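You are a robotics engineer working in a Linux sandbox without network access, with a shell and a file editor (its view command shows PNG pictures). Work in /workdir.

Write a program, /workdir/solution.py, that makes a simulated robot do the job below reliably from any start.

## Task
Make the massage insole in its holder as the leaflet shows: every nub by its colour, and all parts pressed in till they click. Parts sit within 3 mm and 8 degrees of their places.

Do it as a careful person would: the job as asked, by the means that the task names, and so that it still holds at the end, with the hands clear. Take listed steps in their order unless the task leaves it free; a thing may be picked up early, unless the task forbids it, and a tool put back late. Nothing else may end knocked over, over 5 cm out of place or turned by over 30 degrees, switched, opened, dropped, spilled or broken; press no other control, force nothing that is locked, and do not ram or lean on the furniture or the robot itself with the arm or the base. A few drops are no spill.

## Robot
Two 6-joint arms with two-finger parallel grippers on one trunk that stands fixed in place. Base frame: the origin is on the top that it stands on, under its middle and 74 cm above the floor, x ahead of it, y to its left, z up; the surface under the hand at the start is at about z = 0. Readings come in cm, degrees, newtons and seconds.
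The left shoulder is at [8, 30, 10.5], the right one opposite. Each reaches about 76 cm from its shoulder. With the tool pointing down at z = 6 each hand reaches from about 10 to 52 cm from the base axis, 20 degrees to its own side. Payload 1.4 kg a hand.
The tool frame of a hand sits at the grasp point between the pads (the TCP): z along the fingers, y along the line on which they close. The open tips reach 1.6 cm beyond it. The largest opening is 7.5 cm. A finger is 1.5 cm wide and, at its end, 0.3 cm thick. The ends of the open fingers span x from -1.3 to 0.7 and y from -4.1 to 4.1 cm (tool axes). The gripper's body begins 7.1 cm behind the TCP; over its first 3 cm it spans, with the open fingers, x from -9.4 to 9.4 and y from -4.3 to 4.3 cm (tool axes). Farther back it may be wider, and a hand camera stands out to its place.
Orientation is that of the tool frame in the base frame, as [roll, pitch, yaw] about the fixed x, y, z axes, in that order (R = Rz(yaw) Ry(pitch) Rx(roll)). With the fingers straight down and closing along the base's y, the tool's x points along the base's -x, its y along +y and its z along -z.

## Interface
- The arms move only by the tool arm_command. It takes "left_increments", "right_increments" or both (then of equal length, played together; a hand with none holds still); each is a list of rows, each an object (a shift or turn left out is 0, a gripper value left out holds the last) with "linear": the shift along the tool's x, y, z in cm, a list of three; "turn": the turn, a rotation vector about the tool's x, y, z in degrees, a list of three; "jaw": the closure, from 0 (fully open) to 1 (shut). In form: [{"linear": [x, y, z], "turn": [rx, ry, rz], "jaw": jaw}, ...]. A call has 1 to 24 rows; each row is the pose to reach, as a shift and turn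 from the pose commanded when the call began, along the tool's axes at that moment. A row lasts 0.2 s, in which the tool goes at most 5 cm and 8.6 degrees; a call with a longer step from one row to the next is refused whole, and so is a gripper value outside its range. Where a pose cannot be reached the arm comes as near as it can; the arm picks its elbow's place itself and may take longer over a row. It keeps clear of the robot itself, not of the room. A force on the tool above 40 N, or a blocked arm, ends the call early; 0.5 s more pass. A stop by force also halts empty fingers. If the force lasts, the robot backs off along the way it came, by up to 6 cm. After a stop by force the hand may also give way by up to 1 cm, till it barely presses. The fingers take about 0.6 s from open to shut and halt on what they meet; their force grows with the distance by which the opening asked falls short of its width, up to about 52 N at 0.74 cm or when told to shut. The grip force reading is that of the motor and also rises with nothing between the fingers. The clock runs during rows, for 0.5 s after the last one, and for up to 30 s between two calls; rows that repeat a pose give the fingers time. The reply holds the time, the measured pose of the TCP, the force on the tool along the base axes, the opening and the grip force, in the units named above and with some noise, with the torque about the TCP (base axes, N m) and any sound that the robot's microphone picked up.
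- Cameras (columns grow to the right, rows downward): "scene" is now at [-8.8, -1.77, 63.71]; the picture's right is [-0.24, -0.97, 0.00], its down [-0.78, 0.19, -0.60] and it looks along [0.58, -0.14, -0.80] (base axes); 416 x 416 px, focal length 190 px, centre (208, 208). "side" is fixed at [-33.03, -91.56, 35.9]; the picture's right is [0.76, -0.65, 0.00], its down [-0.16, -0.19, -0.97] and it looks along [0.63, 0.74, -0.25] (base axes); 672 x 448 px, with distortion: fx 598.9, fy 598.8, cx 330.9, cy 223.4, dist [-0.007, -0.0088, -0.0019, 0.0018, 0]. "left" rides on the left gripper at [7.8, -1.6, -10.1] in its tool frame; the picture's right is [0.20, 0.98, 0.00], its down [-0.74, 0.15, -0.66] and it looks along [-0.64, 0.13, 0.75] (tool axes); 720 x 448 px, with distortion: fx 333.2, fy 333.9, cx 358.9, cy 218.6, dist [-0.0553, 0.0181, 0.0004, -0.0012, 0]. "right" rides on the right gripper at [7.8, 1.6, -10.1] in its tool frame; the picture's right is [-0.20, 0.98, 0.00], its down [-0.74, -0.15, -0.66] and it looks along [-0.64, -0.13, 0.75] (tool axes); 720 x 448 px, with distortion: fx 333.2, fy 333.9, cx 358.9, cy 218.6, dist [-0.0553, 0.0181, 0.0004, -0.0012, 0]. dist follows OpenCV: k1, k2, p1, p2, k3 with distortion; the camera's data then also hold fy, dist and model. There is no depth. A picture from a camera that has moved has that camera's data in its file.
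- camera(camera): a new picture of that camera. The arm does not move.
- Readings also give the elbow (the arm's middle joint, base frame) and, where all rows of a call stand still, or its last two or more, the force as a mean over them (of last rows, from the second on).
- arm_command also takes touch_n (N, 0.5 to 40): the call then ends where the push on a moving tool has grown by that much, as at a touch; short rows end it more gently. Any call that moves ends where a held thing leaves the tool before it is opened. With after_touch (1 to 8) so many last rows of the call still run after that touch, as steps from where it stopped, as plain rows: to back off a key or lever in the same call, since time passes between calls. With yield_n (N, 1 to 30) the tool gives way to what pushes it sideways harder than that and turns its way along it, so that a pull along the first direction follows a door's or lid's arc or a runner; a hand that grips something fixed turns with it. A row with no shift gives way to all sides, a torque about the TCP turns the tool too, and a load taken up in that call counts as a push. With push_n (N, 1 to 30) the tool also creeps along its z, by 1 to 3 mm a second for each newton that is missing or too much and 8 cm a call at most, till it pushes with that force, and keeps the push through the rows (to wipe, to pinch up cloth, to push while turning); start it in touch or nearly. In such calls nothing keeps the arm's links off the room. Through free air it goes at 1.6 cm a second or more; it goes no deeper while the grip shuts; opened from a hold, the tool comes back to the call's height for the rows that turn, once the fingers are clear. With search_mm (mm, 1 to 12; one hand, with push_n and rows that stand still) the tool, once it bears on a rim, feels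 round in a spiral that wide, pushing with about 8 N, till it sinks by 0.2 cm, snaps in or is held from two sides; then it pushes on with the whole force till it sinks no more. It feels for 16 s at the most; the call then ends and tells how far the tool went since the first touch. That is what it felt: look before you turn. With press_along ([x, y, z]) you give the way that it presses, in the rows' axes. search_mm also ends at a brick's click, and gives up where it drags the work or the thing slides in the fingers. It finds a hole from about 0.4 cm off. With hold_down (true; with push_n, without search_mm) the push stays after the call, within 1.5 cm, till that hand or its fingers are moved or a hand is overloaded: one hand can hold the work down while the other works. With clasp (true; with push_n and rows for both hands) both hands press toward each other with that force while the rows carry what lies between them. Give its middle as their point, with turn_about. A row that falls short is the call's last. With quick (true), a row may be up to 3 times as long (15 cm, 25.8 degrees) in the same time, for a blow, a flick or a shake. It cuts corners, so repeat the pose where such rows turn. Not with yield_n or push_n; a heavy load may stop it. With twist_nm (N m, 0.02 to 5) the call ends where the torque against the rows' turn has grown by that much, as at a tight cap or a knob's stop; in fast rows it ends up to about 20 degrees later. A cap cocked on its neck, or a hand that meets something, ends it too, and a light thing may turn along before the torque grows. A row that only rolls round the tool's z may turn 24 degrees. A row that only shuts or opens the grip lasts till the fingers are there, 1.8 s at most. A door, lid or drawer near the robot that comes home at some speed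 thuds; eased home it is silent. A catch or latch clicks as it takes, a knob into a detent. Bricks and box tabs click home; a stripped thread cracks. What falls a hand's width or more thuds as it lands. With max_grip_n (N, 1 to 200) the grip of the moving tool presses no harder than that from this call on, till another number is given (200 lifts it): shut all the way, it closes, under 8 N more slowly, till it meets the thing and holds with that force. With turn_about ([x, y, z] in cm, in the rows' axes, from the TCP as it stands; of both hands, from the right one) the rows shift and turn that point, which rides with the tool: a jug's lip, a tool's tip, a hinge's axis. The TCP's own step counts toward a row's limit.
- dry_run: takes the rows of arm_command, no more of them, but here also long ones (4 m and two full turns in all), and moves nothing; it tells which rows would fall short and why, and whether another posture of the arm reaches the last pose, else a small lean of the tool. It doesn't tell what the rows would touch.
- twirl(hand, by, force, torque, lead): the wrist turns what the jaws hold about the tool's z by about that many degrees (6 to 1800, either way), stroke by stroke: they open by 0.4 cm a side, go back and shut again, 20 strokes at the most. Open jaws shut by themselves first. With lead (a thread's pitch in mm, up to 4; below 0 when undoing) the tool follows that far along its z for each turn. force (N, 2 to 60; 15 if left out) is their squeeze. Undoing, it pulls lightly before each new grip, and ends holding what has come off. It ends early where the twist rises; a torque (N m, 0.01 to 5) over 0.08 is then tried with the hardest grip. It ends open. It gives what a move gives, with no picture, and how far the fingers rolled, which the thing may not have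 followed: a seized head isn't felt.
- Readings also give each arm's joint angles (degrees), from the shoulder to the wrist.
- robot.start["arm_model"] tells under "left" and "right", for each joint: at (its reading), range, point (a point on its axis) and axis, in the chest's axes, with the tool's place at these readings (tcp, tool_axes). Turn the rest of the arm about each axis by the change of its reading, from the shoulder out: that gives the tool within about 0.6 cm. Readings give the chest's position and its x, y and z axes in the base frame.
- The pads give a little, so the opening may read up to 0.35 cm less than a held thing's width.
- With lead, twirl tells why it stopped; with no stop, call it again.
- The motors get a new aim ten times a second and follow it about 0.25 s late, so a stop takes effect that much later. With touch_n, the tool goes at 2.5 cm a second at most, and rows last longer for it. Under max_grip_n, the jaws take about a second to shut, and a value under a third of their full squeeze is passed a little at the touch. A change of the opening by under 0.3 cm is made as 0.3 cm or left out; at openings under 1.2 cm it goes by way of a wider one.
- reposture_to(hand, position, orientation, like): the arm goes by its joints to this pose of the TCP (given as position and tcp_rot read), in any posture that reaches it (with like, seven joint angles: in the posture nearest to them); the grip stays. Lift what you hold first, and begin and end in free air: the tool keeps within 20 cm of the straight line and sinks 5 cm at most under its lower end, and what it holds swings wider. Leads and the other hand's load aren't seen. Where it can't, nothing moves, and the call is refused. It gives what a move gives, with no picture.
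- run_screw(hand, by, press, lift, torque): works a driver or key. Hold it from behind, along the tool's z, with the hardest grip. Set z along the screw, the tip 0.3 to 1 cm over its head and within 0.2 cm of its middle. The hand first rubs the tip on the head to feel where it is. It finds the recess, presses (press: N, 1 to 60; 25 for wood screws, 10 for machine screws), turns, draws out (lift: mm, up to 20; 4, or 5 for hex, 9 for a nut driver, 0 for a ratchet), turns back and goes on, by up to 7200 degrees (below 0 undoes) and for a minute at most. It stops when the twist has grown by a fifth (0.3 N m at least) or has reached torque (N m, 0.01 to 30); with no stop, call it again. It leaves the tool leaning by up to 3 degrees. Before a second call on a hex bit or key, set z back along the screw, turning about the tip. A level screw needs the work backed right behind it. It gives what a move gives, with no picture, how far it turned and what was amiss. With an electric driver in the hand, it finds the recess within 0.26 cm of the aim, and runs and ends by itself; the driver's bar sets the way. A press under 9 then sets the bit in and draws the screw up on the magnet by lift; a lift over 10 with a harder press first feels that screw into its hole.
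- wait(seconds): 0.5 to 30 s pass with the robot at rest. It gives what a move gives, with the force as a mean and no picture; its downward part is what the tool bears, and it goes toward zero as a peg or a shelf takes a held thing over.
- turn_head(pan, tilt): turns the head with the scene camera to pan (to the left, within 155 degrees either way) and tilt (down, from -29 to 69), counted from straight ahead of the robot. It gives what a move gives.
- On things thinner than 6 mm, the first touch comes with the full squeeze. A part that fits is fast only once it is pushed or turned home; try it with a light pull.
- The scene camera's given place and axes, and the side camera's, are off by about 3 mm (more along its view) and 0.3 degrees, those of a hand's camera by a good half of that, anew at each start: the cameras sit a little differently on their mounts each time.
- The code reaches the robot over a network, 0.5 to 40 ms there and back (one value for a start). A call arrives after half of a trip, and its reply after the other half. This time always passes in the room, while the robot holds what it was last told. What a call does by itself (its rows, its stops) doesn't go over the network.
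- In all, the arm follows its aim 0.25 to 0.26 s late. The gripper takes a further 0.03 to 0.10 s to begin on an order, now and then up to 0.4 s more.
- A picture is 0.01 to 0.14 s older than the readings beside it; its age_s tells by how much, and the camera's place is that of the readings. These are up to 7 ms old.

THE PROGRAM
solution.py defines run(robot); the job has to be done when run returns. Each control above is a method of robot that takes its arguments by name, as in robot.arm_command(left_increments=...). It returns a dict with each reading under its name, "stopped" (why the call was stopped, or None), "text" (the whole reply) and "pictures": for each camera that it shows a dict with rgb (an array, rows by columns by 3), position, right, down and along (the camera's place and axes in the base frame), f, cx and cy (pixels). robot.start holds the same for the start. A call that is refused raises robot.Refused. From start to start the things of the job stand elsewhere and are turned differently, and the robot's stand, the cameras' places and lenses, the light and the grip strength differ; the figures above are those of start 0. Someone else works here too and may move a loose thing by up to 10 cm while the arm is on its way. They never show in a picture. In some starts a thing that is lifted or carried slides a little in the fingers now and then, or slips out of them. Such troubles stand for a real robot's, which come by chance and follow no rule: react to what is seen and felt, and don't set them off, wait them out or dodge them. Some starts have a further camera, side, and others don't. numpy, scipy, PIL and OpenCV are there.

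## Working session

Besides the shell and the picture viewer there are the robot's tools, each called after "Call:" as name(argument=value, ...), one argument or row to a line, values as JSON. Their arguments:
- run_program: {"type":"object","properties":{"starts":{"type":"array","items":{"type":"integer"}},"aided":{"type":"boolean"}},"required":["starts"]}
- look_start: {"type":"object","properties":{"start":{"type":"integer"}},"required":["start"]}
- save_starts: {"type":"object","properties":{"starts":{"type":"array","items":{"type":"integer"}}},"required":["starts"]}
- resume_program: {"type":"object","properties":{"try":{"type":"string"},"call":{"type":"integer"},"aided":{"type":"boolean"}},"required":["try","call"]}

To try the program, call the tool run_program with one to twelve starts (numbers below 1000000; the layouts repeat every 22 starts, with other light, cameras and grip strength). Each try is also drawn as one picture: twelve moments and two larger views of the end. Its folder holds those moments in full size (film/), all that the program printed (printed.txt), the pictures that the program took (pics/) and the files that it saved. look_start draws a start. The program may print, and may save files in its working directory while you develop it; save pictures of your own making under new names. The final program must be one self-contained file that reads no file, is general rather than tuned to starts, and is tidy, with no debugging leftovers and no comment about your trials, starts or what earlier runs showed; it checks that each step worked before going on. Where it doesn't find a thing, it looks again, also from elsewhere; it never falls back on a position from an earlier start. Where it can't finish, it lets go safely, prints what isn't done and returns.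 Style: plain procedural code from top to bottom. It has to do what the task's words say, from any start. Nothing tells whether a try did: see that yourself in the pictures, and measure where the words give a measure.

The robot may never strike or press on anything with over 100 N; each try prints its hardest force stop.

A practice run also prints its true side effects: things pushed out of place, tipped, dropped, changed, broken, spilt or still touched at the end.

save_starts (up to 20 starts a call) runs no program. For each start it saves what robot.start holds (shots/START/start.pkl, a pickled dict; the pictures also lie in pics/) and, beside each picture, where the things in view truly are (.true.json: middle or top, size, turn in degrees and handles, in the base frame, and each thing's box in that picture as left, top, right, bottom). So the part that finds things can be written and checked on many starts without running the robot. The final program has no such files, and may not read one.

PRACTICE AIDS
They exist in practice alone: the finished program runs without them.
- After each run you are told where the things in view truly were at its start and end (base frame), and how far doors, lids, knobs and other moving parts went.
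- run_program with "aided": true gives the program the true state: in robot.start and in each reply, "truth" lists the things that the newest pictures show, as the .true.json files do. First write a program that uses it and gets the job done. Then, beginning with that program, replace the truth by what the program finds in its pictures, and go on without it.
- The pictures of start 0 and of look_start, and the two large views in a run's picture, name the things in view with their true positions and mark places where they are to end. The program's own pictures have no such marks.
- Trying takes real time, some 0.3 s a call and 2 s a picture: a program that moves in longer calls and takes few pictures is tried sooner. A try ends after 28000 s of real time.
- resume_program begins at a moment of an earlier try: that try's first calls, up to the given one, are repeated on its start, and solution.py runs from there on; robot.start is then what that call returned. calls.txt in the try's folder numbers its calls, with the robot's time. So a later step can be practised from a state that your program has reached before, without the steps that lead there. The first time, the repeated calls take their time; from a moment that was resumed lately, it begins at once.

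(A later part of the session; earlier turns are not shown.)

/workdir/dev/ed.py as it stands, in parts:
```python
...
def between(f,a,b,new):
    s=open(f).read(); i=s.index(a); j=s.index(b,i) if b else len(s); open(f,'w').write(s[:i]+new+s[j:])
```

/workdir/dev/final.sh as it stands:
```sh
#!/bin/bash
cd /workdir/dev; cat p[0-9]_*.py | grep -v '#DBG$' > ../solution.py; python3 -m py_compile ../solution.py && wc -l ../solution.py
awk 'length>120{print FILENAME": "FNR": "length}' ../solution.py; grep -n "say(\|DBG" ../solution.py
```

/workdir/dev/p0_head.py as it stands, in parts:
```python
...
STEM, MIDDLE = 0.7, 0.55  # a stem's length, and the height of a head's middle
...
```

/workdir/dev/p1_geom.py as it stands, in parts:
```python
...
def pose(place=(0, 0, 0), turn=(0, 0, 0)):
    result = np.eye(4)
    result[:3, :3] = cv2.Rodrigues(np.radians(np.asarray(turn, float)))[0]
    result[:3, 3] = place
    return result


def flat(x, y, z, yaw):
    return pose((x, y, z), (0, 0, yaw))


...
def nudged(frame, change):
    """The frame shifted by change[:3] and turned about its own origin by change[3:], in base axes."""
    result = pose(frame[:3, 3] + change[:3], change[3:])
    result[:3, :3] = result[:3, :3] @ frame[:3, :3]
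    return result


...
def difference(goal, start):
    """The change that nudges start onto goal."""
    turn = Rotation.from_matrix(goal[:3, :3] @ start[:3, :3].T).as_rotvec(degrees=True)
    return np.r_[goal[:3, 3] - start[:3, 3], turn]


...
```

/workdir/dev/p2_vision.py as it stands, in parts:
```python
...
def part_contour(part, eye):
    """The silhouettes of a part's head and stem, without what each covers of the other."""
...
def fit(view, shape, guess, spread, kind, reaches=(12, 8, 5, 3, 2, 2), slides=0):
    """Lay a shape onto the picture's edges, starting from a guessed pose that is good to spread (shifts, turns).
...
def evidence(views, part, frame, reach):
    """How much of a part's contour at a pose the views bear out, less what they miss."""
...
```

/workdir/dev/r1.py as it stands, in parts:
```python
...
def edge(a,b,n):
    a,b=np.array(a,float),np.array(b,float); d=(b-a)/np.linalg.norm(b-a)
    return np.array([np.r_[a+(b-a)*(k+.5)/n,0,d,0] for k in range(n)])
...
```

```bash
cd /workdir/dev; cat p5_grips.py p6_steps.py
```

```text
# ---------------------------------------------------------------- gripping

@dataclass
class Grip:
    way: str  # 'upright', or for a nub that lies on its side 'shifting' and then 'upending'
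    arm: SimpleNamespace
    taking: np.ndarray  # the tool's pose in the part's frame, as planned
    width: float  # of the part, between the fingers
    seat: np.ndarray  # the pose that the part is to get, in the frame of the footbed or the holder
    score: float
    grasped: np.ndarray = None  # the part's pose in the tool's frame when the fingers shut
    held: np.ndarray = None  # the same, as last seen


def grip_pose(seat, yaw, tilt):
    """The tool's pose with the fingertips round a seat and just clear of it."""
    return hand_pose(apply(flat(*seat, yaw), (0.01 * tilt - 0.52, 0, 0.24)), yaw, tilt, FINGER_CORNER)


def comfort(arm, tool):
    """How well a pose suits an arm: off the ends of its joints, elbow bent, clear of both arms' bases."""
    joints = inverse(arm.side, tool) - arm.offsets
    camera = np.hypot(*(apply(tool, arm.mount[:3, 3])[:2] - (6, 30 * arm.side)))
    other = np.hypot(*(tool[:2, 3] - (6, -30 * arm.side)))
    return (min(margin(arm, tool), 5) + 0.15 * min(inverse(arm.side, raised(tool, 2))[2], 45) + min(camera - 13, 0)
            + 0.1 * min(other - 25, 0) - 0.01 * abs(joints[5]))


def crowding(work, tool, width):
    """How much closer than they should the fingers come to the seated parts. The pose is in the footbed's frame."""
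    fingers = apply(tool, [(x, side * (width / 2 + 0.45), 0.7) for x in np.linspace(-1.3, 0.7, 6) for side in (1, -1)])
    gaps = [(np.linalg.norm((fingers - part.seat[:3, 3])[:, :2] / part.half_size, axis=1).min() - 1) * part.half_size[1]
            for part in work.parts if part.seated]
    return 0.5 - min(gaps + [0.5])


def ease_of_taking(work, arm, part, tool, width):
    if not part.loose:
        return comfort(arm, tool)
    blocked = sum(abs(tool[:3, 1] @ closing) > 0.85 for closing in part.blocked)
    return comfort(arm, tool) - 15 * crowding(work, np.linalg.inv(work.bed.rough) @ tool, width + 0.5) - 10 * blocked


def plan_upright(work, arm, part, source, base):
    """Choose an arm's grip for a part that stands at the pose source. Its seat lies in the frame base."""
    options = []
    for tilt in range(0, 37, 3):
        grips = [(grip_pose(part.grip_at, turn, tilt), width) for turn, width in zip(part.turns, part.widths)]
        taking = np.array([ease_of_taking(work, arm, part, source @ grip, width) for grip, width in grips])
        seating = np.array([comfort(arm, base @ part.seat @ grip) - 15 * crowding(work, part.seat @ grip, width)
                            for grip, width in grips])
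        if not part.nub:
            taking = seating = np.minimum(taking, seating)
        score = min(taking.max(), seating.max()) + 0.1 * (taking.max() + seating.max()) - 0.08 * tilt
        turn = part.turns[seating.argmax()] - part.turns[taking.argmax()]
        options.append(Grip('upright', arm, *grips[taking.argmax()], part.seat @ flat(0, 0, 0, turn), score))
    return best_of(options)


def raking_pose(middle, heading):
    """A pose that takes a lying nub aslant from behind its head, so that it can be turned upright in the air."""
    return hand_pose(middle, heading, 48, (0.25, 0, 1.35))


def plan_upending(work, arm, part, source, base):
    """Choose the grip for a nub that lies ready on a ledge."""
    taking = np.linalg.inv(source) @ raking_pose(apply(source, (0, 0, MIDDLE)), heading_of(source))
    options = []
    for turn in range(0, 360, 10):
        seat = part.seat @ flat(0, 0, 0, turn) @ pose(turn=-6 * taking[:3, 1])
        score = comfort(arm, base @ seat @ taking) - 15 * crowding(work, seat @ taking, 1.2)
        options.append(Grip('upending', arm, taking, 1.2, seat, score))
    return best_of(options)


def plan_shifting(work, arm, part, source, base):
    """Choose the grip that brings a lying nub to a ledge, with its stem as near toward the toes as can be."""
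    ledge = max(LEDGES, key=lambda ledge: comfort(arm, base @ raking_pose(ledge, 0)))
    options = []
    for turn, width, middle in ((0, 1.2, MIDDLE), (180, 1.2, MIDDLE), (90, 1.9, 0.25), (-90, 1.9, 0.25)):
        for tilt, heading in product((0, 10, 20), range(-105, 106, 15)):
            taking = hand_pose(apply(source, (0, 0, middle)), heading_of(source) + turn, tilt, (0.1, 0, 1.15))
            setting = hand_pose(ledge, heading + turn, tilt, (0.1, 0, 1.15))
            score = (min(ease_of_taking(work, arm, part, taking, width), comfort(arm, base @ setting))
                     - 0.05 * (tilt + abs(heading)) - 6 * width)
            taking = np.linalg.inv(source) @ taking
            options.append(Grip('shifting', arm, taking, width, setting @ np.linalg.inv(taking), score))
    return best_of(options)


def plan(work, part, source, base):
    """Choose the arm and the grip for a part, by the way it stands or lies."""
    if slant_of(source) < 35:
        planner = plan_upright
    elif part.nub:
        planner = plan_upending if part.source is work.bed else plan_shifting
    else:
        raise Trouble(f'the {part.name} has turned over')
    arms = [work.arm] if part.loose or part.source.fallen else work.arms
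    grip = best_of([planner(work, arm, part, source, base) for arm in arms])
    say('plan', part.name, grip.way, grip.arm.name, 'score %.1f' % grip.score, 'tilt %.0f' % (180 - slant_of(source @ grip.taking)), 'joints', inverse(grip.arm.side, source @ grip.taking), inverse(grip.arm.side, base @ grip.seat @ grip.taking))  #DBG
    if min(margin(grip.arm, frame @ grip.taking) for frame in (source, base @ grip.seat)) < -3:
        raise Trouble(f'no arm reaches both the {part.name} and its place')
    return grip


def next_socket(work, part):
    """The socket of the next nub of a part's colour."""
    sockets = [socket for colour in (part.colour, None) for socket in work.nubs if work.nubs[socket] == colour]
    if not sockets:
        raise Lost(work.board.rough[:3, 3])
    return sockets[0]


def reach_for(work, part):
    """Bring the open fingers round a part. Gives the grip."""
    source, base = part.source, work.holder if part is work.parts[0] else work.bed
    for _ in range(10):
        if source is work.board:
            socket = next_socket(work, part)
            part.spot = pose((*socket, 0))
        grip = plan(work, part, source.rough @ part.spot, base.rough)
        arm = grip.arm
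        unseen = [thing for thing in (base, source) if arm.name not in thing.seen]
        if unseen:
            locate(work, arm, unseen[0])
            continue
        opening = grip.width + (1.4 if part.nub else 2.0)
        bring(work, arm, raised(where(arm, source) @ part.spot @ grip.taking, 2.3), jaw_for(opening))
        if not sight(work, arm, source, look(arm)):
            if not source.search:
                break
            source.seen = {}
            continue
        goal = where(arm, source) @ part.spot @ grip.taking
        miss = difference(raised(goal, 2.3), hand(arm))
        if np.linalg.norm(miss[:3]) > 0.9 or np.linalg.norm(miss[3:]) > 6:
            continue
        if source is work.board and work.nubs[socket] != part.colour:
            continue
        if not lower(arm, goal, FINGER_CORNER, (0.25, 0.4, 0.16)):
            part.blocked.append(goal[:3, 1])
        elif part.loose or sight(work, arm, source, look(arm)):
            return grip
        drive(arm, raised(goal, 2.3))
    raise Lost(apply(source.rough, part.spot[:3, 3]))


def take(work, part):
    """Pick a part up, anew if the fingers find nothing or more than the part. Gives the grip."""
    for _ in range(2 if part.loose else 5):
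        grip = reach_for(work, part)
        arm, part.blocked = grip.arm, []
        place, relaxed = where(arm, part.source) @ part.spot, 0.3 * arm.aim + 0.7 * arm.joints
        for _ in range(3):
            reply = send(arm, [relaxed] * 4, 1.0, max_grip_n=part.squeeze)
            if reply[arm.name + '_finger_force'] > 0.75 * part.squeeze:
                break
        too_wide = arm.gap > grip.width + (0.25 if part.loose else 0)
        if part.source is work.board and not too_wide:
            del work.nubs[tuple(part.spot[:2, 3])]
        if arm.gap > 0.6 * grip.width and not too_wide:
            grip.held = np.linalg.inv(hand(arm)) @ place
            say('held', grip.held[:3, 3], 'wanted', np.linalg.inv(grip.taking)[:3, 3])  #DBG
            grip.held[1, 3] -= apply(grip.held, part.grip_at)[1]
            grip.grasped, arm.load, arm.taken_at = grip.held, arm.gap, hand(arm)
            drive(arm, raised(hand(arm), 3.5), pace=1.2)
            return grip
        say('NOTE bad grip', arm.gap)  #DBG
        let_go(arm, grip.width + 1.4 - arm.gap)
    raise Lost(place[:3, 3])


def look_in_hand(work, grip, part):
    """Take a picture, measure the held part in it and mask it out."""
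    arm = grip.arm
    view = look(arm)
    local = copy(view)
    local.camera = arm.mount
    if part is work.parts[0]:
        squash = np.array([1, min(arm.gap / grip.width, 1), 1])
        fits = [fit(local, lambda eye: [rows * np.tile(squash, 2) for rows in footbed_contour()], grip.held,
                    [0.4, 0.2, 0.4, 2, 4, 2], 'bright', (reach, 12, 8, 5, 3, 2, 2)) for reach in (20, 45)]
    else:
        firm = [0.05, 0.03, 0.05, 0.3, 0.3, 0.3] if part.source is work.board else [0.1, 0.05, 0.1, 0.4, 0.4, 1]
        slid = [0.15, 0.08, 0.15, 0.5, 1, 4]
        fits = [fit(local, lambda eye: part_contour(part, eye), grip.grasped, spread, part.colour, reaches)
                for spread, reaches in ((firm, (8, 5, 3, 2, 2)), (slid, (18, 12, 8, 5, 3, 2, 2)))]
    found = fits[int(fits[1].share > fits[0].share + 0.2)]
    if found.share > 0.6:
        if np.linalg.norm(difference(found.pose, grip.held)[:3]) > 0.2 or found is fits[1]: say('NOTE slid', found is fits[1], difference(found.pose, grip.held))  #DBG
        grip.held = found.pose
    else: say('NOTE lost in hand')  #DBG
    if part is work.parts[0]:
        cv2.fillPoly(view.clear, [project(local, apply(grip.held, part.body * (squash + 0.03))).astype(np.int32)], 0)
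    else:
        hide(local, apply(grip.held, np.vstack([part.body, part.stem])), 7)
    return view


# ---------------------------------------------------------------- the steps

def carry_footbed(work, part):
    """Take the footbed, line it up over the holder and set it down between the pins."""
    grip = take(work, part)
    arm, holder = grip.arm, work.holder

    def goal():
        return where(arm, holder) @ part.seat @ np.linalg.inv(grip.held)

    aside = 8 if hand(arm)[1, 3] > goal()[1, 3] else -8
    for _ in range(3):
        bring(work, arm, pose((0, aside, 3.5)) @ goal(), height=7.5)
        if sight(work, arm, holder, look_in_hand(work, grip, part)):
            break
        park(arm)
        survey(work, [holder])
    else:
        raise Trouble('the holder is not to be found')
    bring(work, arm, raised(goal(), 1.8), height=7.5)
    for _ in range(6):
        view = look_in_hand(work, grip, part)
        rim = fit(view, lambda eye: [straight_edges(HOLDER_RIM, (60, 20, 60))], where(arm, holder),
                  [0.02, 0.2, 0.1, 0.2, 0.2, 0.5], 'any', (8, 5, 3, 2, 2))
        seat = (rim.pose if rim.share > 0.6 else where(arm, holder)) @ part.seat
        miss = difference(seat, hand(arm) @ grip.held)
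        say('bed miss', miss)  #DBG
        if np.hypot(*miss[3:5]) > 2.5 or np.hypot(*miss[:2]) > 1:
            drive(arm, raised(hand(arm), 2))
            drive(arm, raised(goal(), 1.8), pace=1.2)
        elif np.hypot(*miss[:2]) > 0.12 or abs(miss[5]) > 0.5:
            poise(arm, grip.held, raised(seat, 0.9), 0.7)
        else:
            break
    drive(arm, raised(hand(arm), seat[2, 3] - (hand(arm) @ grip.held)[2, 3] - 0.1), pace=0.5)
    let_go(arm, 7.5)


def lay_footbed(work, part):
    """Lay the footbed into the holder, anew till it lies flat between the pins."""
    bed = work.bed
    for _ in range(4):
        try:
            carry_footbed(work, part)
            place = work.holder.rough[:3, 3]
        except Lost as lost:
            place = lost.args[0]
            say('NOTE lost at', place)  #DBG
        bed.z, bed.fallen, bed.seen = HOLDER_TOP + FOOTBED_THICKNESS, True, {}
        bed.rough = flat(*place[:2], bed.z, yaw_of(work.holder.rough))
        locate(work, work.arm, bed)
        miss = apply(bed.rough, part.body) - apply(where(work.arm, work.holder) @ part.seat, part.body)
        say('bed lies', np.abs(miss).max(0))  #DBG
        if np.all(np.abs(miss) < (0.8, 0.8, 0.45)):
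            bed.fallen, bed.rough = False, flat(*bed.rough[:2, 3], bed.z, yaw_of(bed.rough))
            return
    raise Trouble('the footbed does not lie in the holder')


def insert(work, grip, part):
    """Set a held part's stem into its hole, by light touches that are each checked in a picture."""
    arm, bed, failures = grip.arm, work.bed, 0
    for _ in range(3):
        joints = inverse(arm.side, where(arm, bed) @ grip.seat @ np.linalg.inv(grip.held))
        joints[1] += 2.3 / jacobian(arm.side, joints)[2, 1]
        bring(work, arm, forward(arm.side, joints))
        aside, lead, sinking = np.zeros(3), np.zeros(3), False
        for touches in range(7):
            if not sight(work, arm, bed, look_in_hand(work, grip, part)):
                locate(work, arm, bed)
                break
            tip, hole = grip.held @ pose((0, 0, -STEM)), where(arm, bed) @ grip.seat
            miss = difference(hole, hand(arm) @ tip)
            say('miss', part.name, touches, miss, 'in tool', miss[:3] @ hand(arm)[:3, :3], 'held', grip.held[:3, 3])  #DBG
            if miss[2] > 0.4 and np.hypot(*miss[:2]) < 0.45:
                return True
            if np.hypot(*wrist_step(arm, tip, hole)[1:3]) > 3 or touches == 6:
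                break
            sinking = miss[2] > 0.2 and not sinking
            if sinking:
                probe(arm, tip[:3, 3], 0.3)
                continue
            if touches:
                lead += np.clip(0.5 * (miss[:3] + aside), -0.12, 0.12) * (1, 1, 0)
                aside = apply(flat(0, 0, 0, 137 * failures), (0.06 * np.sqrt(failures), 0, 0))
                failures += 1
            poise(arm, tip, pose(aside + lead) @ hole, 0.55)
            probe(arm, tip[:3, 3], (hand(arm) @ tip - hole)[2, 3] + 0.1)
    return False


def set_down(work, grip, place):
    """Set a held part down at a pose in the footbed's frame, and let go."""
    arm, local = grip.arm, place @ np.linalg.inv(grip.held)
    bring(work, arm, raised(where(arm, work.bed) @ local, 2.3))
    sight(work, arm, work.bed, look(arm))
    lower(arm, where(arm, work.bed) @ local, FINGER_CORNER, (0.35, 0.35, 0.25))
    let_go(arm)


def press_on_top(work, part):
    """Press a part that stands in its hole with the shut fingertips. Tells whether it clicked."""
    arm, tips = work.arm, (0, 0, 1.6)
    top = apply(part.seat, (0, 0, part.body[:, 2].max() + 0.15))
    for force in (22, 27):
        tilt, turn = max(product((0, 10, 20), range(-90, 91, 15)), key=lambda option: comfort(
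            arm, work.bed.rough @ hand_pose(top, option[1], option[0], tips)) - 0.08 * option[0])
        local = hand_pose(top, turn, tilt, tips)
        bring(work, arm, raised(where(arm, work.bed) @ local, 2), 1.0)
        if not sight(work, arm, work.bed, look(arm)):
            locate(work, arm, work.bed)
            continue
        if lower(arm, raised(where(arm, work.bed) @ local, 0.3), tips, (0.2, 0.2, 0.25)):
            probe(arm, tips, 0.4)
            press(arm, tips, force)
        drive(arm, raised(hand(arm), 2.5))
        say('on top', force, arm.clicked)  #DBG
        if arm.clicked:
            return True
    return False


def find_loose(work, part, place):
    """Find a part that has come loose near a place, and look at it closely with an arm that can take it to its seat."""
    bed, sure, found, part.loose = work.bed, 0.38 if part.nub else 0.15, [], True
    for centre, distance, radius in ((place, 27, 11), (place, 38, 22), (bed.rough[:3, 3], 38, 22),
                                     (part.origin.rough[:3, 3], 38, 22)):
        found.append(scan(work, part, np.r_[centre[:2], 2], distance, radius))
        if found[-1].score > sure:
            break
    middle = apply(best_of(found).pose, (0, 0, MIDDLE))
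    grips = [plan_upright(work, arm, part, flat(*middle, yaw_of(bed.rough)), bed.rough) for arm in work.arms]
    arm = max(grips, key=lambda grip: min(grip.score, 9) + (grip.arm is work.arm)).arm
    if arm is not work.arm:
        locate(work, arm, bed)
    found = scan(work, part, middle, 19, 2)
    if found.score < 0.65 * sure:
        raise Trouble(f'the {part.name} is lost')
    return found.pose


def note_loose(work, part, frame):
    """Make a loose part's pose the place to take it from. A nub that lies ready on a ledge goes by the footbed."""
    local = np.linalg.inv(where(work.arm, work.bed)) @ frame
    middle = apply(local, (0, 0, MIDDLE))
    if np.linalg.norm(middle - LEDGES, axis=1).min() < 1.2 and slant_of(local) > 75 and abs(heading_of(local)) < 25:
        part.source = work.bed
        part.spot = flat(*middle[:2], LEDGES[0][2], heading_of(local)) @ pose((MIDDLE, 0, 0), (0, -90, 0))
        return
    if slant_of(frame) < 35:
        frame = frame @ flat(0, 0, 0, -180 * round(yaw_of(local) / 180) if part.colour == 'orange' else -yaw_of(local))
        frame = levelled(frame) if slant_of(frame) < 9 else frame
    part.source = make_thing(part.name, frame[2, 3], lambda eye: part_contour(part, eye), part.colour, None, 8,
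                             large=False, fallen=True, rough=frame)
    part.spot = np.eye(4)
    remember(work.arm, part.source, frame)


def stands_in_hole(work, part):
    frame = part.source.rough @ part.spot
    miss = difference(frame, where(work.arm, work.bed) @ part.seat)
    return np.all(np.abs(miss[:3]) < 0.45) and slant_of(frame) < 9


def try_to_seat(work, part):
    """Take a part to its hole and press it in. Tells whether it clicked; if not, it lies near the hand."""
    if part.loose and stands_in_hole(work, part):
        return work.arm.clicked or press_on_top(work, part)
    grip = take(work, part)
    arm = grip.arm
    arm.clicked = False
    if grip.way == 'shifting':
        set_down(work, grip, grip.seat)
        return False
    if not insert(work, grip, part):
        set_down(work, grip, raised(grip.seat, STEM))
        return False
    press(arm, grip.held[:3, 3], 23 if grip.way == 'upright' else 4)
    let_go(arm)
    say('pressed', part.name, arm.clicked)  #DBG
    return arm.clicked or press_on_top(work, part)


def install(work, part):
    """Seat a part. If it gets lost on the way or does not click, find it and go on from where it lies."""
    say('INSTALL', part.name)  #DBG
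    for arm in work.arms:
        arm.clicked = False
    for _ in range(9):
        try:
            if try_to_seat(work, part):
                part.seated = True
                return
            place = hand(work.arm)[:3, 3]
        except Lost as lost:
            place = lost.args[0]
            say('NOTE lost at', place)  #DBG
        note_loose(work, part, find_loose(work, part, place))
    raise Trouble(f'the {part.name} does not click in')


def make_part(name, colour, source, seat, body, stem, turns, widths, **more):
    """A part that is to go from a spot on the thing source to its seat. The fingers can take it at the given turns."""
    part = SimpleNamespace(name=name, colour=colour, origin=source, source=source, spot=np.eye(4), seat=pose(seat),
                           body=body, stem=stem, half_size=body[:, :2].max(0), nub=False,
                           turns=turns, widths=np.broadcast_to(widths, len(turns)), grip_at=(0, 0, 0), squeeze=35,
                           loose=False, seated=False, blocked=[])
    vars(part).update(more)
    return part


def make_work(robot):
    """The arms, the things to look for, and the parts in the order in which they go in."""
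    arms = [make_arm(robot, name) for name in SIDES]
    work = SimpleNamespace(robot=robot, arms=arms, arm=arms[0], nubs=dict.fromkeys(SOCKETS))
    work.holder = make_thing('holder', HOLDER_TOP, lambda eye: [footbed_outline(168) * (0.99, 0.985, 1, 1, 1, 1)],
                             'line', lambda view, *area: find_outline(view, 'line', *area), 30)
    work.bed = make_thing('footbed', RAIL_TOP + FOOTBED_THICKNESS, lambda eye: footbed_contour(), 'bright',
                          lambda view, *area: find_outline(view, 'bright', *area), 50)
    work.board = make_thing('nub board', SOCKET_TOP, lambda eye: board_contour(eye, work.nubs), 'any', find_board, 40,
                            slides=2)
    heel, arch, around = turned(HEEL), turned(ARCH, ARCH_STRETCH), np.arange(-135, 136, 15)
    work.pads = [make_pad('heel cushion', 'green', heel), make_pad('arch support', 'orange', arch)]
    nubs = [make_part(colour + ' nub', colour, work.board, (*hole, 0), turned(NUB), turned(NUB_STEM), around, 1.2,
                      nub=True) for hole, colour in NUB_HOLES.items()]
    work.parts = [make_part('footbed', 'bright', work.bed, (0, 0, FOOTBED_THICKNESS), footbed_outline(60)[:, :3], None,
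                            [WAIST_YAW], 6.3, grip_at=(*WAIST, -FOOTBED_THICKNESS), squeeze=20),
                  nubs[0],
                  make_part('heel cushion', 'green', work.pads[0], (*HEEL_HOLE, 0), heel, turned(HEEL_STEM), around, 4),
                  make_part('arch support', 'orange', work.pads[1], (*ARCH_SLOT, 0), arch, turned(ARCH_STEM, 4),
                            [-90, 0, 90], [4.8, 2.6, 4.8]),
                  *nubs[1:]]
    return work


def prepare(work):
    """Check the hands' cameras, and find out roughly where everything is."""
    for arm in work.arms:
        synchronise(arm)
        calibrate_camera(arm)
        park(arm)
    missing = [work.holder, work.bed, work.board]
    survey(work, missing)
    for pan in (0, 25, -25):
        missing = [thing for thing in missing if thing.rough is None]
        if missing:
            work.robot.turn_head(pan=pan, tilt=55)
            survey(work, missing)
    for thing in missing:
        if thing.rough is None:
            raise Trouble(f'the {thing.name} is not to be seen')
    for pad in work.pads:
        pad.rough = work.bed.rough
    survey(work, work.pads)


def withdraw(arm):
    """Put back what the hand may still hold, and take the hand clear of the work."""
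    if arm.load:
        with suppress(Lost):
            travel(arm, raised(arm.taken_at, 2.5))
            drive(arm, arm.taken_at, pace=0.5, touch_n=12)
        let_go(arm)
    park(arm)


def run(robot):
    work = make_work(robot)
    pending = list(work.parts)
    try:
        prepare(work)
        lay_footbed(work, pending[0])
        del pending[0]
        while pending:
            install(work, pending[0])
            del pending[0]
    except (Trouble, robot.Refused) as trouble:
        print(f'Stopped: {trouble}. Not done:', ', '.join(part.name for part in pending))
        say('NOTE stopped', trouble)  #DBG
    for arm in work.arms:
        with suppress(robot.Refused):
            withdraw(arm)
```

```bash
cd /workdir/dev; cat tail.py ex10.py ex12.py d9.py sum.py ed.py show.py; ./final.sh
```

```text
# ================================================================ development logging
import pickle as _pickle, time as _time, sys
np.set_printoptions(linewidth=200, precision=2, suppress=True)
_log = open('log.txt', 'w', buffering=1)
_count = [0]
def say(*a):
    print(*a, file=_log)
_send, _fit, _look, _learn = send, fit, look, learn
_calls = [0]
def send(arm, aims, jaw=None, **options):
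    r = _send(arm, aims, jaw, **options)
    t = r['text']
    extra = [l for l in t.split('\n') if not l.startswith(('left_', 'right_', 'chest', 'head', 'time', 'truth', 'left joints allow', 'right joints allow'))]
    say('  send t=%.1f' % r['time'], arm.name, len(aims), jaw if jaw is None else round(jaw, 2), options or '', 'at', hand(arm)[:3, 3], 'slack', arm.aim - arm.joints, 'F', r[arm.name + '_contact_force'], 'gap', arm.gap, r[arm.name + '_finger_force'], r['stopped'] or '', ' | '.join(extra)[:400])
    return r
def look(arm):
    v = _look(arm)
    _count[0] += 1
    v.index = _count[0]
    _pickle.dump(dict(rgb=v.rgb.astype(np.uint8), camera=v.camera, clear=np.packbits(v.clear), focal=v.focal, centre=v.centre, dist=v.dist, hand=hand(arm), gap=arm.gap, name=arm.name, joints=arm.joints, offsets=arm.offsets), open('v%03d.pkl' % v.index, 'wb'))
    say('LOOK', v.index, arm.name)
    return v
def fit(view, shape, guess, spread, kind, *a, **k):
    r = _fit(view, shape, guess, spread, kind, *a, **k)
    if sys._getframe(1).f_code.co_name == '<listcomp>' and sys._getframe(2).f_code.co_name == 'fit_loose' or sys._getframe(1).f_code.co_name == 'fit_loose': return r
    say('  fit', getattr(view, 'index', '-'), kind, 'n', r.count, 'share %.2f' % r.share, 'at', r.pose[:3, 3], 'yaw %.1f slant %.1f' % (yaw_of(r.pose), slant_of(r.pose)), 'moved', difference(r.pose, guess), 'sd', np.sqrt(np.diag(r.covariance)))
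    if hasattr(view, 'index'):
        c = np.vstack(shape(apply(np.linalg.inv(r.pose), view.camera[:3, 3])))
        px = project(view, apply(r.pose, c[:, :3]))
        _pickle.dump(px[in_sight(view, px)], open('v%03d.fits' % view.index, 'ab'))
    return r
def learn(arm, found, z):
    local = np.linalg.inv(hand(arm)) @ found.pose
    _learn(arm, found, z); p = hand(arm) @ local
    say('  learn', arm.name, arm.offsets, 'left over z %.2f slant %.2f' % (p[2, 3] - z, slant_of(p)))
_run = run
def run(robot):
    try:
        _run(robot)
    except Exception:
        import traceback; say(traceback.format_exc()); print(traceback.format_exc()[-200:])


# staged drops
_insert, _dropped, _rng = insert, set(), [None]
_WHICH = range(1, 13)
def insert(work, grip, part):
    k = [p is part for p in work.parts].index(True)
    arm, robot = grip.arm, work.robot
    if _rng[0] is None: _rng[0] = np.random.default_rng(int(abs(robot.start['left_position'][0]) * 100) + 1)
    rng = _rng[0]
    if k in _dropped or k not in _WHICH:
        return _insert(work, grip, part)
    _dropped.add(k)
    goal = where(arm, work.bed) @ grip.seat @ np.linalg.inv(grip.held)
    arm.load = 0
    mode = rng.choice(['hover', 'transit', 'low'], p=[.3, .5, .2])
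    if mode == 'transit':
        drive(arm, raised(hand(arm), 8 - hand(arm)[2, 3]))
        frames = path(arm, hand(arm), raised(goal, 8 - goal[2, 3]), 3.2)
        cut = int(rng.integers(1, len(frames) - 1))
        back, rows = np.linalg.inv(forward(arm.side, arm.aim)), []
        for i, f in enumerate(frames[:cut + 2]):
            arm.aim = inverse(arm.side, f) - arm.offsets
            step = difference(back @ forward(arm.side, arm.aim), np.eye(4))
            rows.append({'linear': step[:3].tolist(), 'turn': step[3:].tolist()} | ({'jaw': jaw_for(arm.gap + .45)} if i >= cut else {}))
        read(arm, robot.arm_command(**{arm.name + '_increments': rows}))
    else:
        bring(work, arm, pose((*rng.normal(0, .2, 2), 2.3 if mode == 'hover' else 1.3)) @ goal)
        set_jaw(arm, arm.gap + .45)
    say('NOTE staged', mode)
    arm.aim, arm.synced = arm.joints, False
    raise Lost(hand(arm)[:3, 3])


# staged drops
_insert, _dropped, _rng = insert, set(), [None]
_WHICH = range(1, 13)
def insert(work, grip, part):
    k = [p is part for p in work.parts].index(True)
    arm, robot = grip.arm, work.robot
    if _rng[0] is None: _rng[0] = np.random.default_rng(int(abs(robot.start['left_position'][0]) * 100) + 1)
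    rng = _rng[0]
    if k in _dropped or (k not in (2, 3) and rng.random() < .75):
        _dropped.add(k)
        return _insert(work, grip, part)
    _dropped.add(k)
    goal = where(arm, work.bed) @ grip.seat @ np.linalg.inv(grip.held)
    arm.load = 0
    mode = rng.choice(['hover', 'transit', 'low'], p=[.3, .5, .2])
    if mode == 'transit':
        drive(arm, raised(hand(arm), 8 - hand(arm)[2, 3]))
        frames = path(arm, hand(arm), raised(goal, 8 - goal[2, 3]), 3.2)
        cut = int(rng.integers(1, len(frames) - 1))
        back, rows = np.linalg.inv(forward(arm.side, arm.aim)), []
        for i, f in enumerate(frames[:cut + 2]):
            arm.aim = inverse(arm.side, f) - arm.offsets
            step = difference(back @ forward(arm.side, arm.aim), np.eye(4))
            rows.append({'linear': step[:3].tolist(), 'turn': step[3:].tolist()} | ({'jaw': jaw_for(arm.gap + .45)} if i >= cut else {}))
        read(arm, robot.arm_command(**{arm.name + '_increments': rows}))
    else:
        bring(work, arm, pose((*rng.normal(0, .2, 2), 2.3 if mode == 'hover' else 1.3)) @ goal)
        set_jaw(arm, arm.gap + .45)
    say('NOTE staged', mode)
    arm.aim, arm.synced = arm.joints, False
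    raise Lost(hand(arm)[:3, 3])

_take = take
def take(work, part):
    grip = _take(work, part)
    if part is not work.parts[0] or 0 in _dropped:
        return grip
    _dropped.add(0)
    arm, robot = grip.arm, work.robot
    rng = np.random.default_rng(int(abs(robot.start['left_position'][0]) * 100) + 2)
    goal = where(arm, work.holder) @ part.seat @ np.linalg.inv(grip.held)
    drive(arm, raised(hand(arm), 7.5 - hand(arm)[2, 3]))
    arm.load = 0
    frames = path(arm, hand(arm), raised(goal, 7.5 - goal[2, 3]), 3.2)
    cut = int(rng.integers(0, len(frames) - 1))
    back, rows = np.linalg.inv(forward(arm.side, arm.aim)), []
    for i, f in enumerate(frames[:cut + 2]):
        arm.aim = inverse(arm.side, f) - arm.offsets
        step = difference(back @ forward(arm.side, arm.aim), np.eye(4))
        rows.append({'linear': step[:3].tolist(), 'turn': step[3:].tolist()} | ({'jaw': 0} if i >= cut else {}))
    read(arm, robot.arm_command(**{arm.name + '_increments': rows}))
    say('NOTE staged bed', cut, len(frames))
    arm.aim, arm.synced = arm.joints, False
    raise Lost(hand(arm)[:3, 3])
from show import *
import core
arch=make_part('arch','orange',None,(0,0,0),turned(ARCH,ARCH_STRETCH),turned(ARCH_STEM,4),[0],1)
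heel=make_part('heel','green',None,(0,0,0),turned(HEEL),turned(HEEL_STEM),[0],1)
def fl(views, part, middle, att):
    frame = max([flat(*middle, yaw) @ pose(turn=att) @ pose((0, 0, -MIDDLE)) for yaw in range(0, 360, 15)], key=lambda seed: evidence(views, part, seed, 8))
    noise = np.diag(np.square([0.1, 0.1, 0.1, 1, 1, 1]))
    for reaches, turn in (((14, 8, 5, 3), 10), ((6, 4, 2, 2), 5)):
        fits = [fit(view, lambda eye: part_contour(part, eye), frame, [0.4] * 3 + [turn] * 3, part.colour, reaches) for view in views]
        weights = [np.linalg.inv(found.covariance + noise) * (found.share ** 2 + 0.001) for found in fits]
        change = sum(weight @ difference(found.pose, frame) for weight, found in zip(weights, fits))
        frame = nudged(frame, np.linalg.solve(sum(weights), change))
    fits = [fit(view, lambda eye: part_contour(part, eye), frame, [0.2] * 3 + [0.5] * 3, part.colour, (6,4,2,2)) for view in views]
    return frame,[f.share for f in fits]
cases=[('3',(32,33,34),(37.9,22,2)),('3',(35,36,37),(37.9,22,2)),('3',(45,46,47),(38,22,2)),('17',(36,37,38),(36.8,16.6,2)),('17',(39,40,41),(36.8,16.6,2))]
for shade in ((0.9,-0.9,0),(0.9,-0.5,-0.4)):
  SHADES['orange']=shade
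  for r,idx,c in cases:
    views=[load(f'/workdir/runs/027_start{r}',i) for i in idx]
    spot=find_spots(views,arch,np.array(c),2,np.zeros((1,3)))[0]
    print(r,idx,spot)
    for att in ((0,0,0),(38,0,0),(-38,0,0),(90,0,0)):
        f,sh=fl(views,arch,spot,att)
        print('   ',att,'ev %.2f'%evidence(views,arch,f,10),np.array(sh),apply(f,(0,0,MIDDLE)),'slant %.0f heading %.0f'%(slant_of(f),heading_of(f)))
import sys,glob,re
for run in sorted(glob.glob(f'/workdir/runs/{sys.argv[1]}*'),key=lambda r:int(r.split('start')[1])):
    out=[]; t=0; looks=0; cur=None
    for l in open(run+'/log.txt'):
        m=re.match(r'  send t=(\S+)',l)
        if m: t=float(m[1])
        if l.startswith('LOOK'): looks+=1
        if l.startswith('INSTALL'): out.append('| '+l.split()[1][:4]+':')
        if l.startswith('plan'): out.append('u' if 'upending' in l else 's' if 'shifting' in l else 'p')
        if l.startswith('poise'): out.append('.')
        if l.startswith('miss'): out.append(re.search(r' (\d+) \[',l)[1])
        if l.startswith('bed miss'): out.append('b')
        if l.startswith('pressed'): out.append('+' if 'True' in l else '-')
        if l.startswith('on top'): out.append('T+' if 'True' in l else 'T-')
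        if l.startswith('bed lies'): out.append(l[8:].strip())
        if l.startswith('scan'): out.append('S')
        if l.startswith('NOTE'): out.append('<'+l[5:].strip()+'>')
        if 'stopped' in l: out.append('<STOP>')
        if 'heard' in l and not re.search(r'heard: snap\s*$',l): out.append('<'+l[l.index('heard'):].strip()[:30]+'>')
        if l.startswith('<run_path>') or re.match(r'\w*(Error|Refused)',l): out.append(' !! '+l.strip())
    print(run.split('/')[-1],'t=%.0f'%t,'looks',looks,''.join(out).replace('|',' |'))
def sub(f,a,b):
    s=open(f).read(); assert s.count(a)==1,(f,a,s.count(a)); open(f,'w').write(s.replace(a,b))
def between(f,a,b,new):
    s=open(f).read(); i=s.index(a); j=s.index(b,i) if b else len(s); open(f,'w').write(s[:i]+new+s[j:])
import sys,os
from core import *
from mont import montage
def load(run,i):
    d=pickle.load(open(f'{run}/v{i:03d}.pkl','rb')); rgb=d['rgb'].astype(np.float32)
    v=SimpleNamespace(**d); v.rgb=rgb; v.grey=rgb.mean(2); v.soft=cv2.GaussianBlur(np.log(rgb+10),(0,0),1.0); v.clear=np.unpackbits(d['clear']).reshape(rgb.shape[:2]); return v
def draw(run,i,zoom=1,crop=None,marks=True):
    v=load(run,i); im=v.rgb.astype(np.uint8)[:,:,::-1].copy()
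    g=min(2.0,150/np.percentile(im,90)); im=np.clip(im*max(g,1),0,255).astype(np.uint8)
    x0,y0,x1,y1=crop or (0,0,im.shape[1],im.shape[0])
    im=cv2.resize(im[y0:y1,x0:x1],None,fx=zoom,fy=zoom,interpolation=cv2.INTER_CUBIC)
    f=f'{run}/v{i:03d}.fits'; k=0
    if marks and os.path.exists(f):
        f=open(f,'rb')
        while True:
            try: px=pickle.load(f)
            except EOFError: break
            for p in px: cv2.circle(im,tuple((((p-(x0,y0)+.5)*zoom-.5)*16).astype(int).tolist()),12,[(0,0,255),(0,255,0),(255,0,255),(255,255,0)][k%4],-1,cv2.LINE_AA,4)
            k+=1
    cv2.putText(im,str(i),(5,im.shape[0]-8),0,0.7,(0,255,255),2); return im
if __name__=='__main__':
    # show.py run cols zoom crop|- idx...
    run=sorted(glob.glob(f'/workdir/runs/{sys.argv[1]}*'))[-1]; crop=None if sys.argv[4]=='-' else (240,60,480,260) if sys.argv[4]=='tip' else tuple(map(int,sys.argv[4].split(',')))
    montage([draw(run,int(i.rstrip('n')),float(sys.argv[3]),crop,not i.endswith('n')) for i in sys.argv[5:]],'/workdir/tmp/a.png',int(sys.argv[2]))
1376 ../solution.py
```

```bash
cd /workdir/dev; mkdir -p old/v6; cp p*.py old/v6/; cp ../solution.py old/v6/solution_final.py; cat core.py; time python3 d9.py; python3 sum.py 027 | sed 's/<lost in hand>/h/g; s/<slid[^>]*>/~/g; s/<moved[^>]*>/M/g; s/<lost at[^>]*>/L/g; s/\.//g'
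```

```text
import os,glob,pickle,json,time
_d=os.path.dirname(os.path.abspath(__file__))
for _f in sorted(glob.glob(_d+'/p[0-9]_*.py')): exec(compile(open(_f).read(),_f,'exec'))
np.set_printoptions(linewidth=200,precision=2,suppress=True)
def shot(i): return pickle.load(open(f'{_d}/../shots/{i}/start.pkl','rb'))
def truth(i):
    out=[]
    for f in glob.glob(f'{_d}/../shots/{i}/pics/*.true.json'):
        for t in json.load(open(f))['things']:
            if not any(t['name']==o['name'] and t['centre']==o['centre'] for o in out): out.append(t)
    return out
def tpose(things,name):
    t=[t for t in things if t['name']==name][0]
    if name=='insole holder': return flat(*t['centre'][:2],2.0,t['yaw']+90)@pose((0,-.8,0))
    return flat(*t['centre'][:2],t['foot_top_z'][1],t['yaw']+90)
3 (32, 33, 34) [37.15 21.75  1.8 ]
    (0, 0, 0) ev 0.27 [0.98 1.   1.  ] [37.83 21.93  1.98] slant 31 heading -89
    (38, 0, 0) ev 0.27 [0.98 1.   1.  ] [37.75 21.91  2.13] slant 34 heading -90
    (-38, 0, 0) ev 0.27 [0.98 1.   1.  ] [37.75 21.92  2.12] slant 34 heading -90
    (90, 0, 0) ev 0.13 [0.27 0.03 0.61] [36.68 21.38  3.87] slant 111 heading 84
3 (35, 36, 37) [37.65 22.    2.2 ]
    (0, 0, 0) ev 0.20 [0.47 0.95 0.97] [37.4  22.15  2.29] slant 2 heading 67
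    (38, 0, 0) ev 0.22 [1. 1. 1.] [37.38 22.25  2.29] slant 35 heading -93
    (-38, 0, 0) ev 0.22 [1. 1. 1.] [37.39 22.25  2.28] slant 34 heading -93
    (90, 0, 0) ev 0.04 [0.08 0.63 0.14] [37.08 22.25  4.69] slant 107 heading 78
3 (45, 46, 47) [36.75 22.25  2.6 ]
    (0, 0, 0) ev 0.00 [0.3  0.28 0.22] [37.19 22.34  2.52] slant 1 heading -26
    (38, 0, 0) ev 0.13 [0.87 0.53 0.57] [37.21 22.49  2.46] slant 71 heading -92
    (-38, 0, 0) ev 0.13 [1.   0.52 0.47] [37.18 22.46  2.55] slant 66 heading -92
    (90, 0, 0) ev 0.19 [0.98 0.82 0.74] [37.23 22.5   2.35] slant 94 heading -93
17 (36, 37, 38) [37.05 16.85  0.6 ]
    (0, 0, 0) ev 0.24 [0.63 0.98 1.  ] [36.95 16.67  1.69] slant 21 heading -83
    (38, 0, 0) ev 0.26 [1. 1. 1.] [36.83 16.65  1.99] slant 34 heading -89
    (-38, 0, 0) ev 0.26 [1. 1. 1.] [36.82 16.65  2.  ] slant 34 heading -89
    (90, 0, 0) ev 0.05 [0.69 0.51 0.32] [36.64 16.65  2.25] slant 84 heading -91
17 (39, 40, 41) [37.05 16.85  1.  ]
    (0, 0, 0) ev 0.25 [0.67 0.93 0.95] [36.66 16.59  2.08] slant 5 heading 61
    (38, 0, 0) ev 0.15 [0.73 0.55 0.63] [36.66 16.49  2.13] slant 39 heading 88
    (-38, 0, 0) ev 0.15 [0.78 0.57 0.62] [36.66 16.49  2.14] slant 40 heading 88
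    (90, 0, 0) ev 0.01 [0.5 0.3 0.3] [36.67 16.5   1.73] slant 71 heading 87
3 (32, 33, 34) [37.4 22.   1.4]
    (0, 0, 0) ev 0.47 [1. 1. 1.] [37.91 21.96  1.83] slant 31 heading -88
    (38, 0, 0) ev 0.47 [0.98 1.   1.  ] [37.8  21.93  2.03] slant 34 heading -90
    (-38, 0, 0) ev 0.47 [0.98 1.   1.  ] [37.81 21.93  2.01] slant 34 heading -90
    (90, 0, 0) ev 0.41 [0.71 0.08 0.69] [36.95 21.69  3.54] slant 56 heading -96
3 (35, 36, 37) [36.65 22.    2.2 ]
    (0, 0, 0) ev 0.41 [0.45 0.95 0.97] [37.41 22.15  2.28] slant 1 heading 77
    (38, 0, 0) ev 0.33 [0.5  0.43 0.8 ] [37.32 22.    2.56] slant 47 heading 89
    (-38, 0, 0) ev 0.33 [0.52 0.47 0.83] [37.31 22.    2.58] slant 47 heading 89
    (90, 0, 0) ev 0.27 [0.86 0.33 0.41] [37.26 22.16  2.51] slant 117 heading -91
3 (45, 46, 47) [37.   22.25  2.2 ]
    (0, 0, 0) ev 0.04 [0.33 0.25 0.27] [37.22 22.41  2.37] slant 8 heading 71
    (38, 0, 0) ev 0.32 [0.85 0.53 0.5 ] [37.24 22.48  2.33] slant 72 heading -91
    (-38, 0, 0) ev 0.33 [0.77 0.59 0.58] [37.24 22.49  2.25] slant 73 heading -91
    (90, 0, 0) ev 0.41 [0.98 0.82 0.72] [37.23 22.5   2.3 ] slant 94 heading -93
17 (36, 37, 38) [37.3 16.6  1. ]
    (0, 0, 0) ev 0.48 [1. 1. 1.] [36.9  16.66  1.82] slant 32 heading -89
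    (38, 0, 0) ev 0.47 [1. 1. 1.] [36.84 16.65  1.97] slant 34 heading -90
    (-38, 0, 0) ev 0.48 [1. 1. 1.] [36.84 16.66  1.97] slant 34 heading -90
    (90, 0, 0) ev 0.20 [0.8  0.39 0.33] [36.65 16.16  2.32] slant 88 heading 91
17 (39, 40, 41) [37.05 16.35  1.8 ]
    (0, 0, 0) ev 0.46 [0.6  0.97 0.95] [36.68 16.59  2.09] slant 4 heading 91
    (38, 0, 0) ev 0.48 [1. 1. 1.] [36.68 16.72  2.1 ] slant 34 heading -91
    (-38, 0, 0) ev 0.48 [1. 1. 1.] [36.68 16.72  2.09] slant 34 heading -91
    (90, 0, 0) ev 0.25 [0.06 0.73 0.67] [36.16 16.75  4.39] slant 111 heading 78
027_start3 t=253 looks 47 ppp<staged bed 4 10>LM[ 295 12    2  ]pb[005 023 022] | blac:ppp01+ | heel:pp<staged transit>LSSp01+ | arch:pp<staged transit>LSSpLSSS<stopped the arch support is lost><STOP>
027_start6 t=869 looks 137 ppp<staged bed 4 11>LM[ 261 1476  208]pbbb[02  012 038] | blac:pMp<staged transit>LSSp01-T+ | heel:ppMpMp<staged transit>LSSp0123+ | arch:pp<staged transit>LSSp~012-T+ | blac:pp01+ | blac:p01+ | blac:p01+ | blue:p01+ | blue:p01+ | blue:p01+ | yell:p0~1+ | yell:p01+ | yell:p<staged transit>LSSssssSSu012345601234560123456SST+
027_start9 t=1638 looks 262 ppp<staged bed 4 8>LM[111 969 109]pbbbbbb[013 023 025] | blac:ppp<staged hover>LSST+ | heel:pp<staged hover>LSSp01+ | arch:pp<staged transit>LSSp01+ | blac:p<staged hover>LSSsSSu01-T+ | blac:p012+ | blac:p01+ | blue:p<staged low>LSSsSSssSSu012345601234560123456SSsSSs<heard: pop>sssSSu012345601234560123456SSp001-T+ | blue:p012h3+ | blue:ppp012+ | yell:p0h1+ | yell:p0h0h0hSST+ | yell:p00h~0~SSph0hh0h0hSSssss<stopped no arm reaches both the yellow nub and its place><STOP>
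027_start10 t=148 looks 25 ppp<staged bed 9 12>LM[134 395 162]pb[003 027 019] | blac:pp01+ | heel:ppp<staged transit>LSS<stopped the heel cushion has turned over><STOP>
027_start11 t=830 looks 133 ppp<staged bed 6 8>LM[114 406 144]pb[014 014 02 ] | blac:ppp01+ | heel:pp<staged transit>LSSph0h1-T+ | arch:pp<staged hover>LSSp01+ | blac:p0123+ | blac:pp<bad grip 129>pp01+ | blac:p012+ | blue:p<staged hover>LSSsSSsSSsSSsSSsSSsSSsSSssSS<stopped the blue nub does not click in><STOP>
027_start14 t=337 looks 57 ppp<staged bed 4 11>LM[ 17  1473  185]p~bbbbbb[025 028 019] | blac:pp<staged transit>LSSsSSSu01-T+ | heel:ppp<staged transit>LSSp<bad grip 088>pLSS<stopped the heel cushion has turned over><STOP>
027_start16 t=474 looks 86 ppp<staged bed 4 10>LM[ 233 1205  196]pbbb[009 012 015] | blac:ppp<staged hover>LSSsSSsSSsSSsSSsSSsSSsSSssLSS<stopped the black nub does not click in><STOP>
027_start17 t=494 looks 97 ppp<staged bed 4 12>LM[ 267 1678  191]pbbb[011 025 028] | blac:pp01+ | heel:pppp<staged hover>LSSpp01+ | arch:pp<staged transit>LSSpLSSpLSSpLSSpLSSpLSSpLSSpLSSpLSS<stopped the arch support does not click in><STOP>
real	0m16.900s
user	0m16.819s
sys	0m0.253s
```

```bash
cd /workdir/dev; cat > /tmp/e.py <<'EOF'
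from ed import *
between('p2_vision.py','def fit_loose(',None,'''def rest_poses(views, part, middle):
    """For each attitude in which a part can rest, its likeliest pose with the head at middle, and the reverse one."""
    poses = []
    for attitude in part.attitudes:
        options = [flat(*middle, yaw) @ pose(turn=attitude) @ pose((0, 0, -MIDDLE)) for yaw in range(0, 360, 15)]
        best = np.argmax([evidence(views, part, option, 8) for option in options])
        poses += [options[best], options[best - len(options) // 2]] if any(attitude) else [options[best]]
    return poses


def fit_loose(views, part, frame):
    """Fit a part to several views, from a guessed pose. Gives the pose, and the share of its contour on an edge."""
    noise = np.diag(np.square([0.1, 0.1, 0.1, 1, 1, 1]))
    for reaches, turn in (((14, 8, 5, 3), 10), ((6, 4, 2, 2), 5)):
        fits = [fit(view, lambda eye: part_contour(part, eye), frame, [0.4] * 3 + [turn] * 3, part.colour, reaches)
                for view in views]
        weights = [np.linalg.inv(found.covariance + noise) * (found.share ** 2 + 0.001) for found in fits]
        change = sum(weight @ difference(found.pose, frame) for weight, found in zip(weights, fits))
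        frame = nudged(frame, np.linalg.solve(sum(weights), change))
    return frame, np.mean([found.share for found in fits])
''')
EOF
PYTHONPATH=. python3 /tmp/e.py
grep -h -B0 "^scan" /workdir/runs/027_*/log.txt | grep -v nub | head -50; ls /workdir/runs | sed 's/_start.*//' | uniq -c; grep -c "^scan" /workdir/runs/02[0-7]*/log.txt | grep -v ":0"
```

```text
scan heel cushion [0.44 0.12 0.   0.   0.   0.  ] [ 24.54 -13.53   3.65] slant 38 heading -89
--
scan heel cushion [0.43 0.11 0.   0.03 0.01 0.01] [ 24.29 -13.73   3.67] slant 37 heading -91
--
scan heel cushion [0.54 0.54 0.   0.   0.   0.  ] [25.51 38.    2.29] slant 6 heading 120
--
scan heel cushion [0.53 0.   0.   0.   0.   0.  ] [25.47 37.99  2.31] slant 4 heading 129
--
scan arch support [0.35 0.35 0.34 0.05 0.   0.  ] [29.75  8.46  4.25] slant 3 heading -89
--
scan arch support [0.35 0.35 0.04 0.01 0.   0.  ] [29.65  8.55  4.29] slant 2 heading -138
--
--
--
--
--
--
--
--
--
--
--
--
--
--
--
--
--
--
--
--
--
--
--
--
scan heel cushion [0.46 0.46 0.   0.   0.   0.  ] [ 23.24 -16.21   4.19] slant 25 heading 18
--
scan heel cushion [0.44 0.43 0.   0.06 0.06 0.06] [ 23.21 -16.17   4.16] slant 25 heading 19
--
scan heel cushion [0.47 0.   0.36 0.   0.09 0.  ] [ 24.   -15.1    3.75] slant 44 heading -88
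--
scan heel cushion [0.45 0.   0.   0.   0.   0.  ] [ 23.97 -15.02   3.82] slant 40 heading -87
--
--
--
--
--
--
--
--
      1 003
      2 004
      1 005
      2 006
      2 007
      2 008
      2 009
      2 010
      1 011
      1 012
      2 013
      1 014
      1 015
      4 016
     12 017
     12 018
      1 019
      4 020
      2 021
      2 022
     12 023
      6 024
     12 025
      6 026
      8 027
/workdir/runs/021_start0/log.txt:18
/workdir/runs/021_start3/log.txt:26
/workdir/runs/022_start0/log.txt:28
/workdir/runs/022_start3/log.txt:14
/workdir/runs/024_start30/log.txt:2
/workdir/runs/024_start8/log.txt:19
/workdir/runs/027_start10/log.txt:2
/workdir/runs/027_start11/log.txt:22
/workdir/runs/027_start14/log.txt:9
/workdir/runs/027_start16/log.txt:18
/workdir/runs/027_start17/log.txt:20
/workdir/runs/027_start3/log.txt:7
/workdir/runs/027_start6/log.txt:12
/workdir/runs/027_start9/log.txt:30
```

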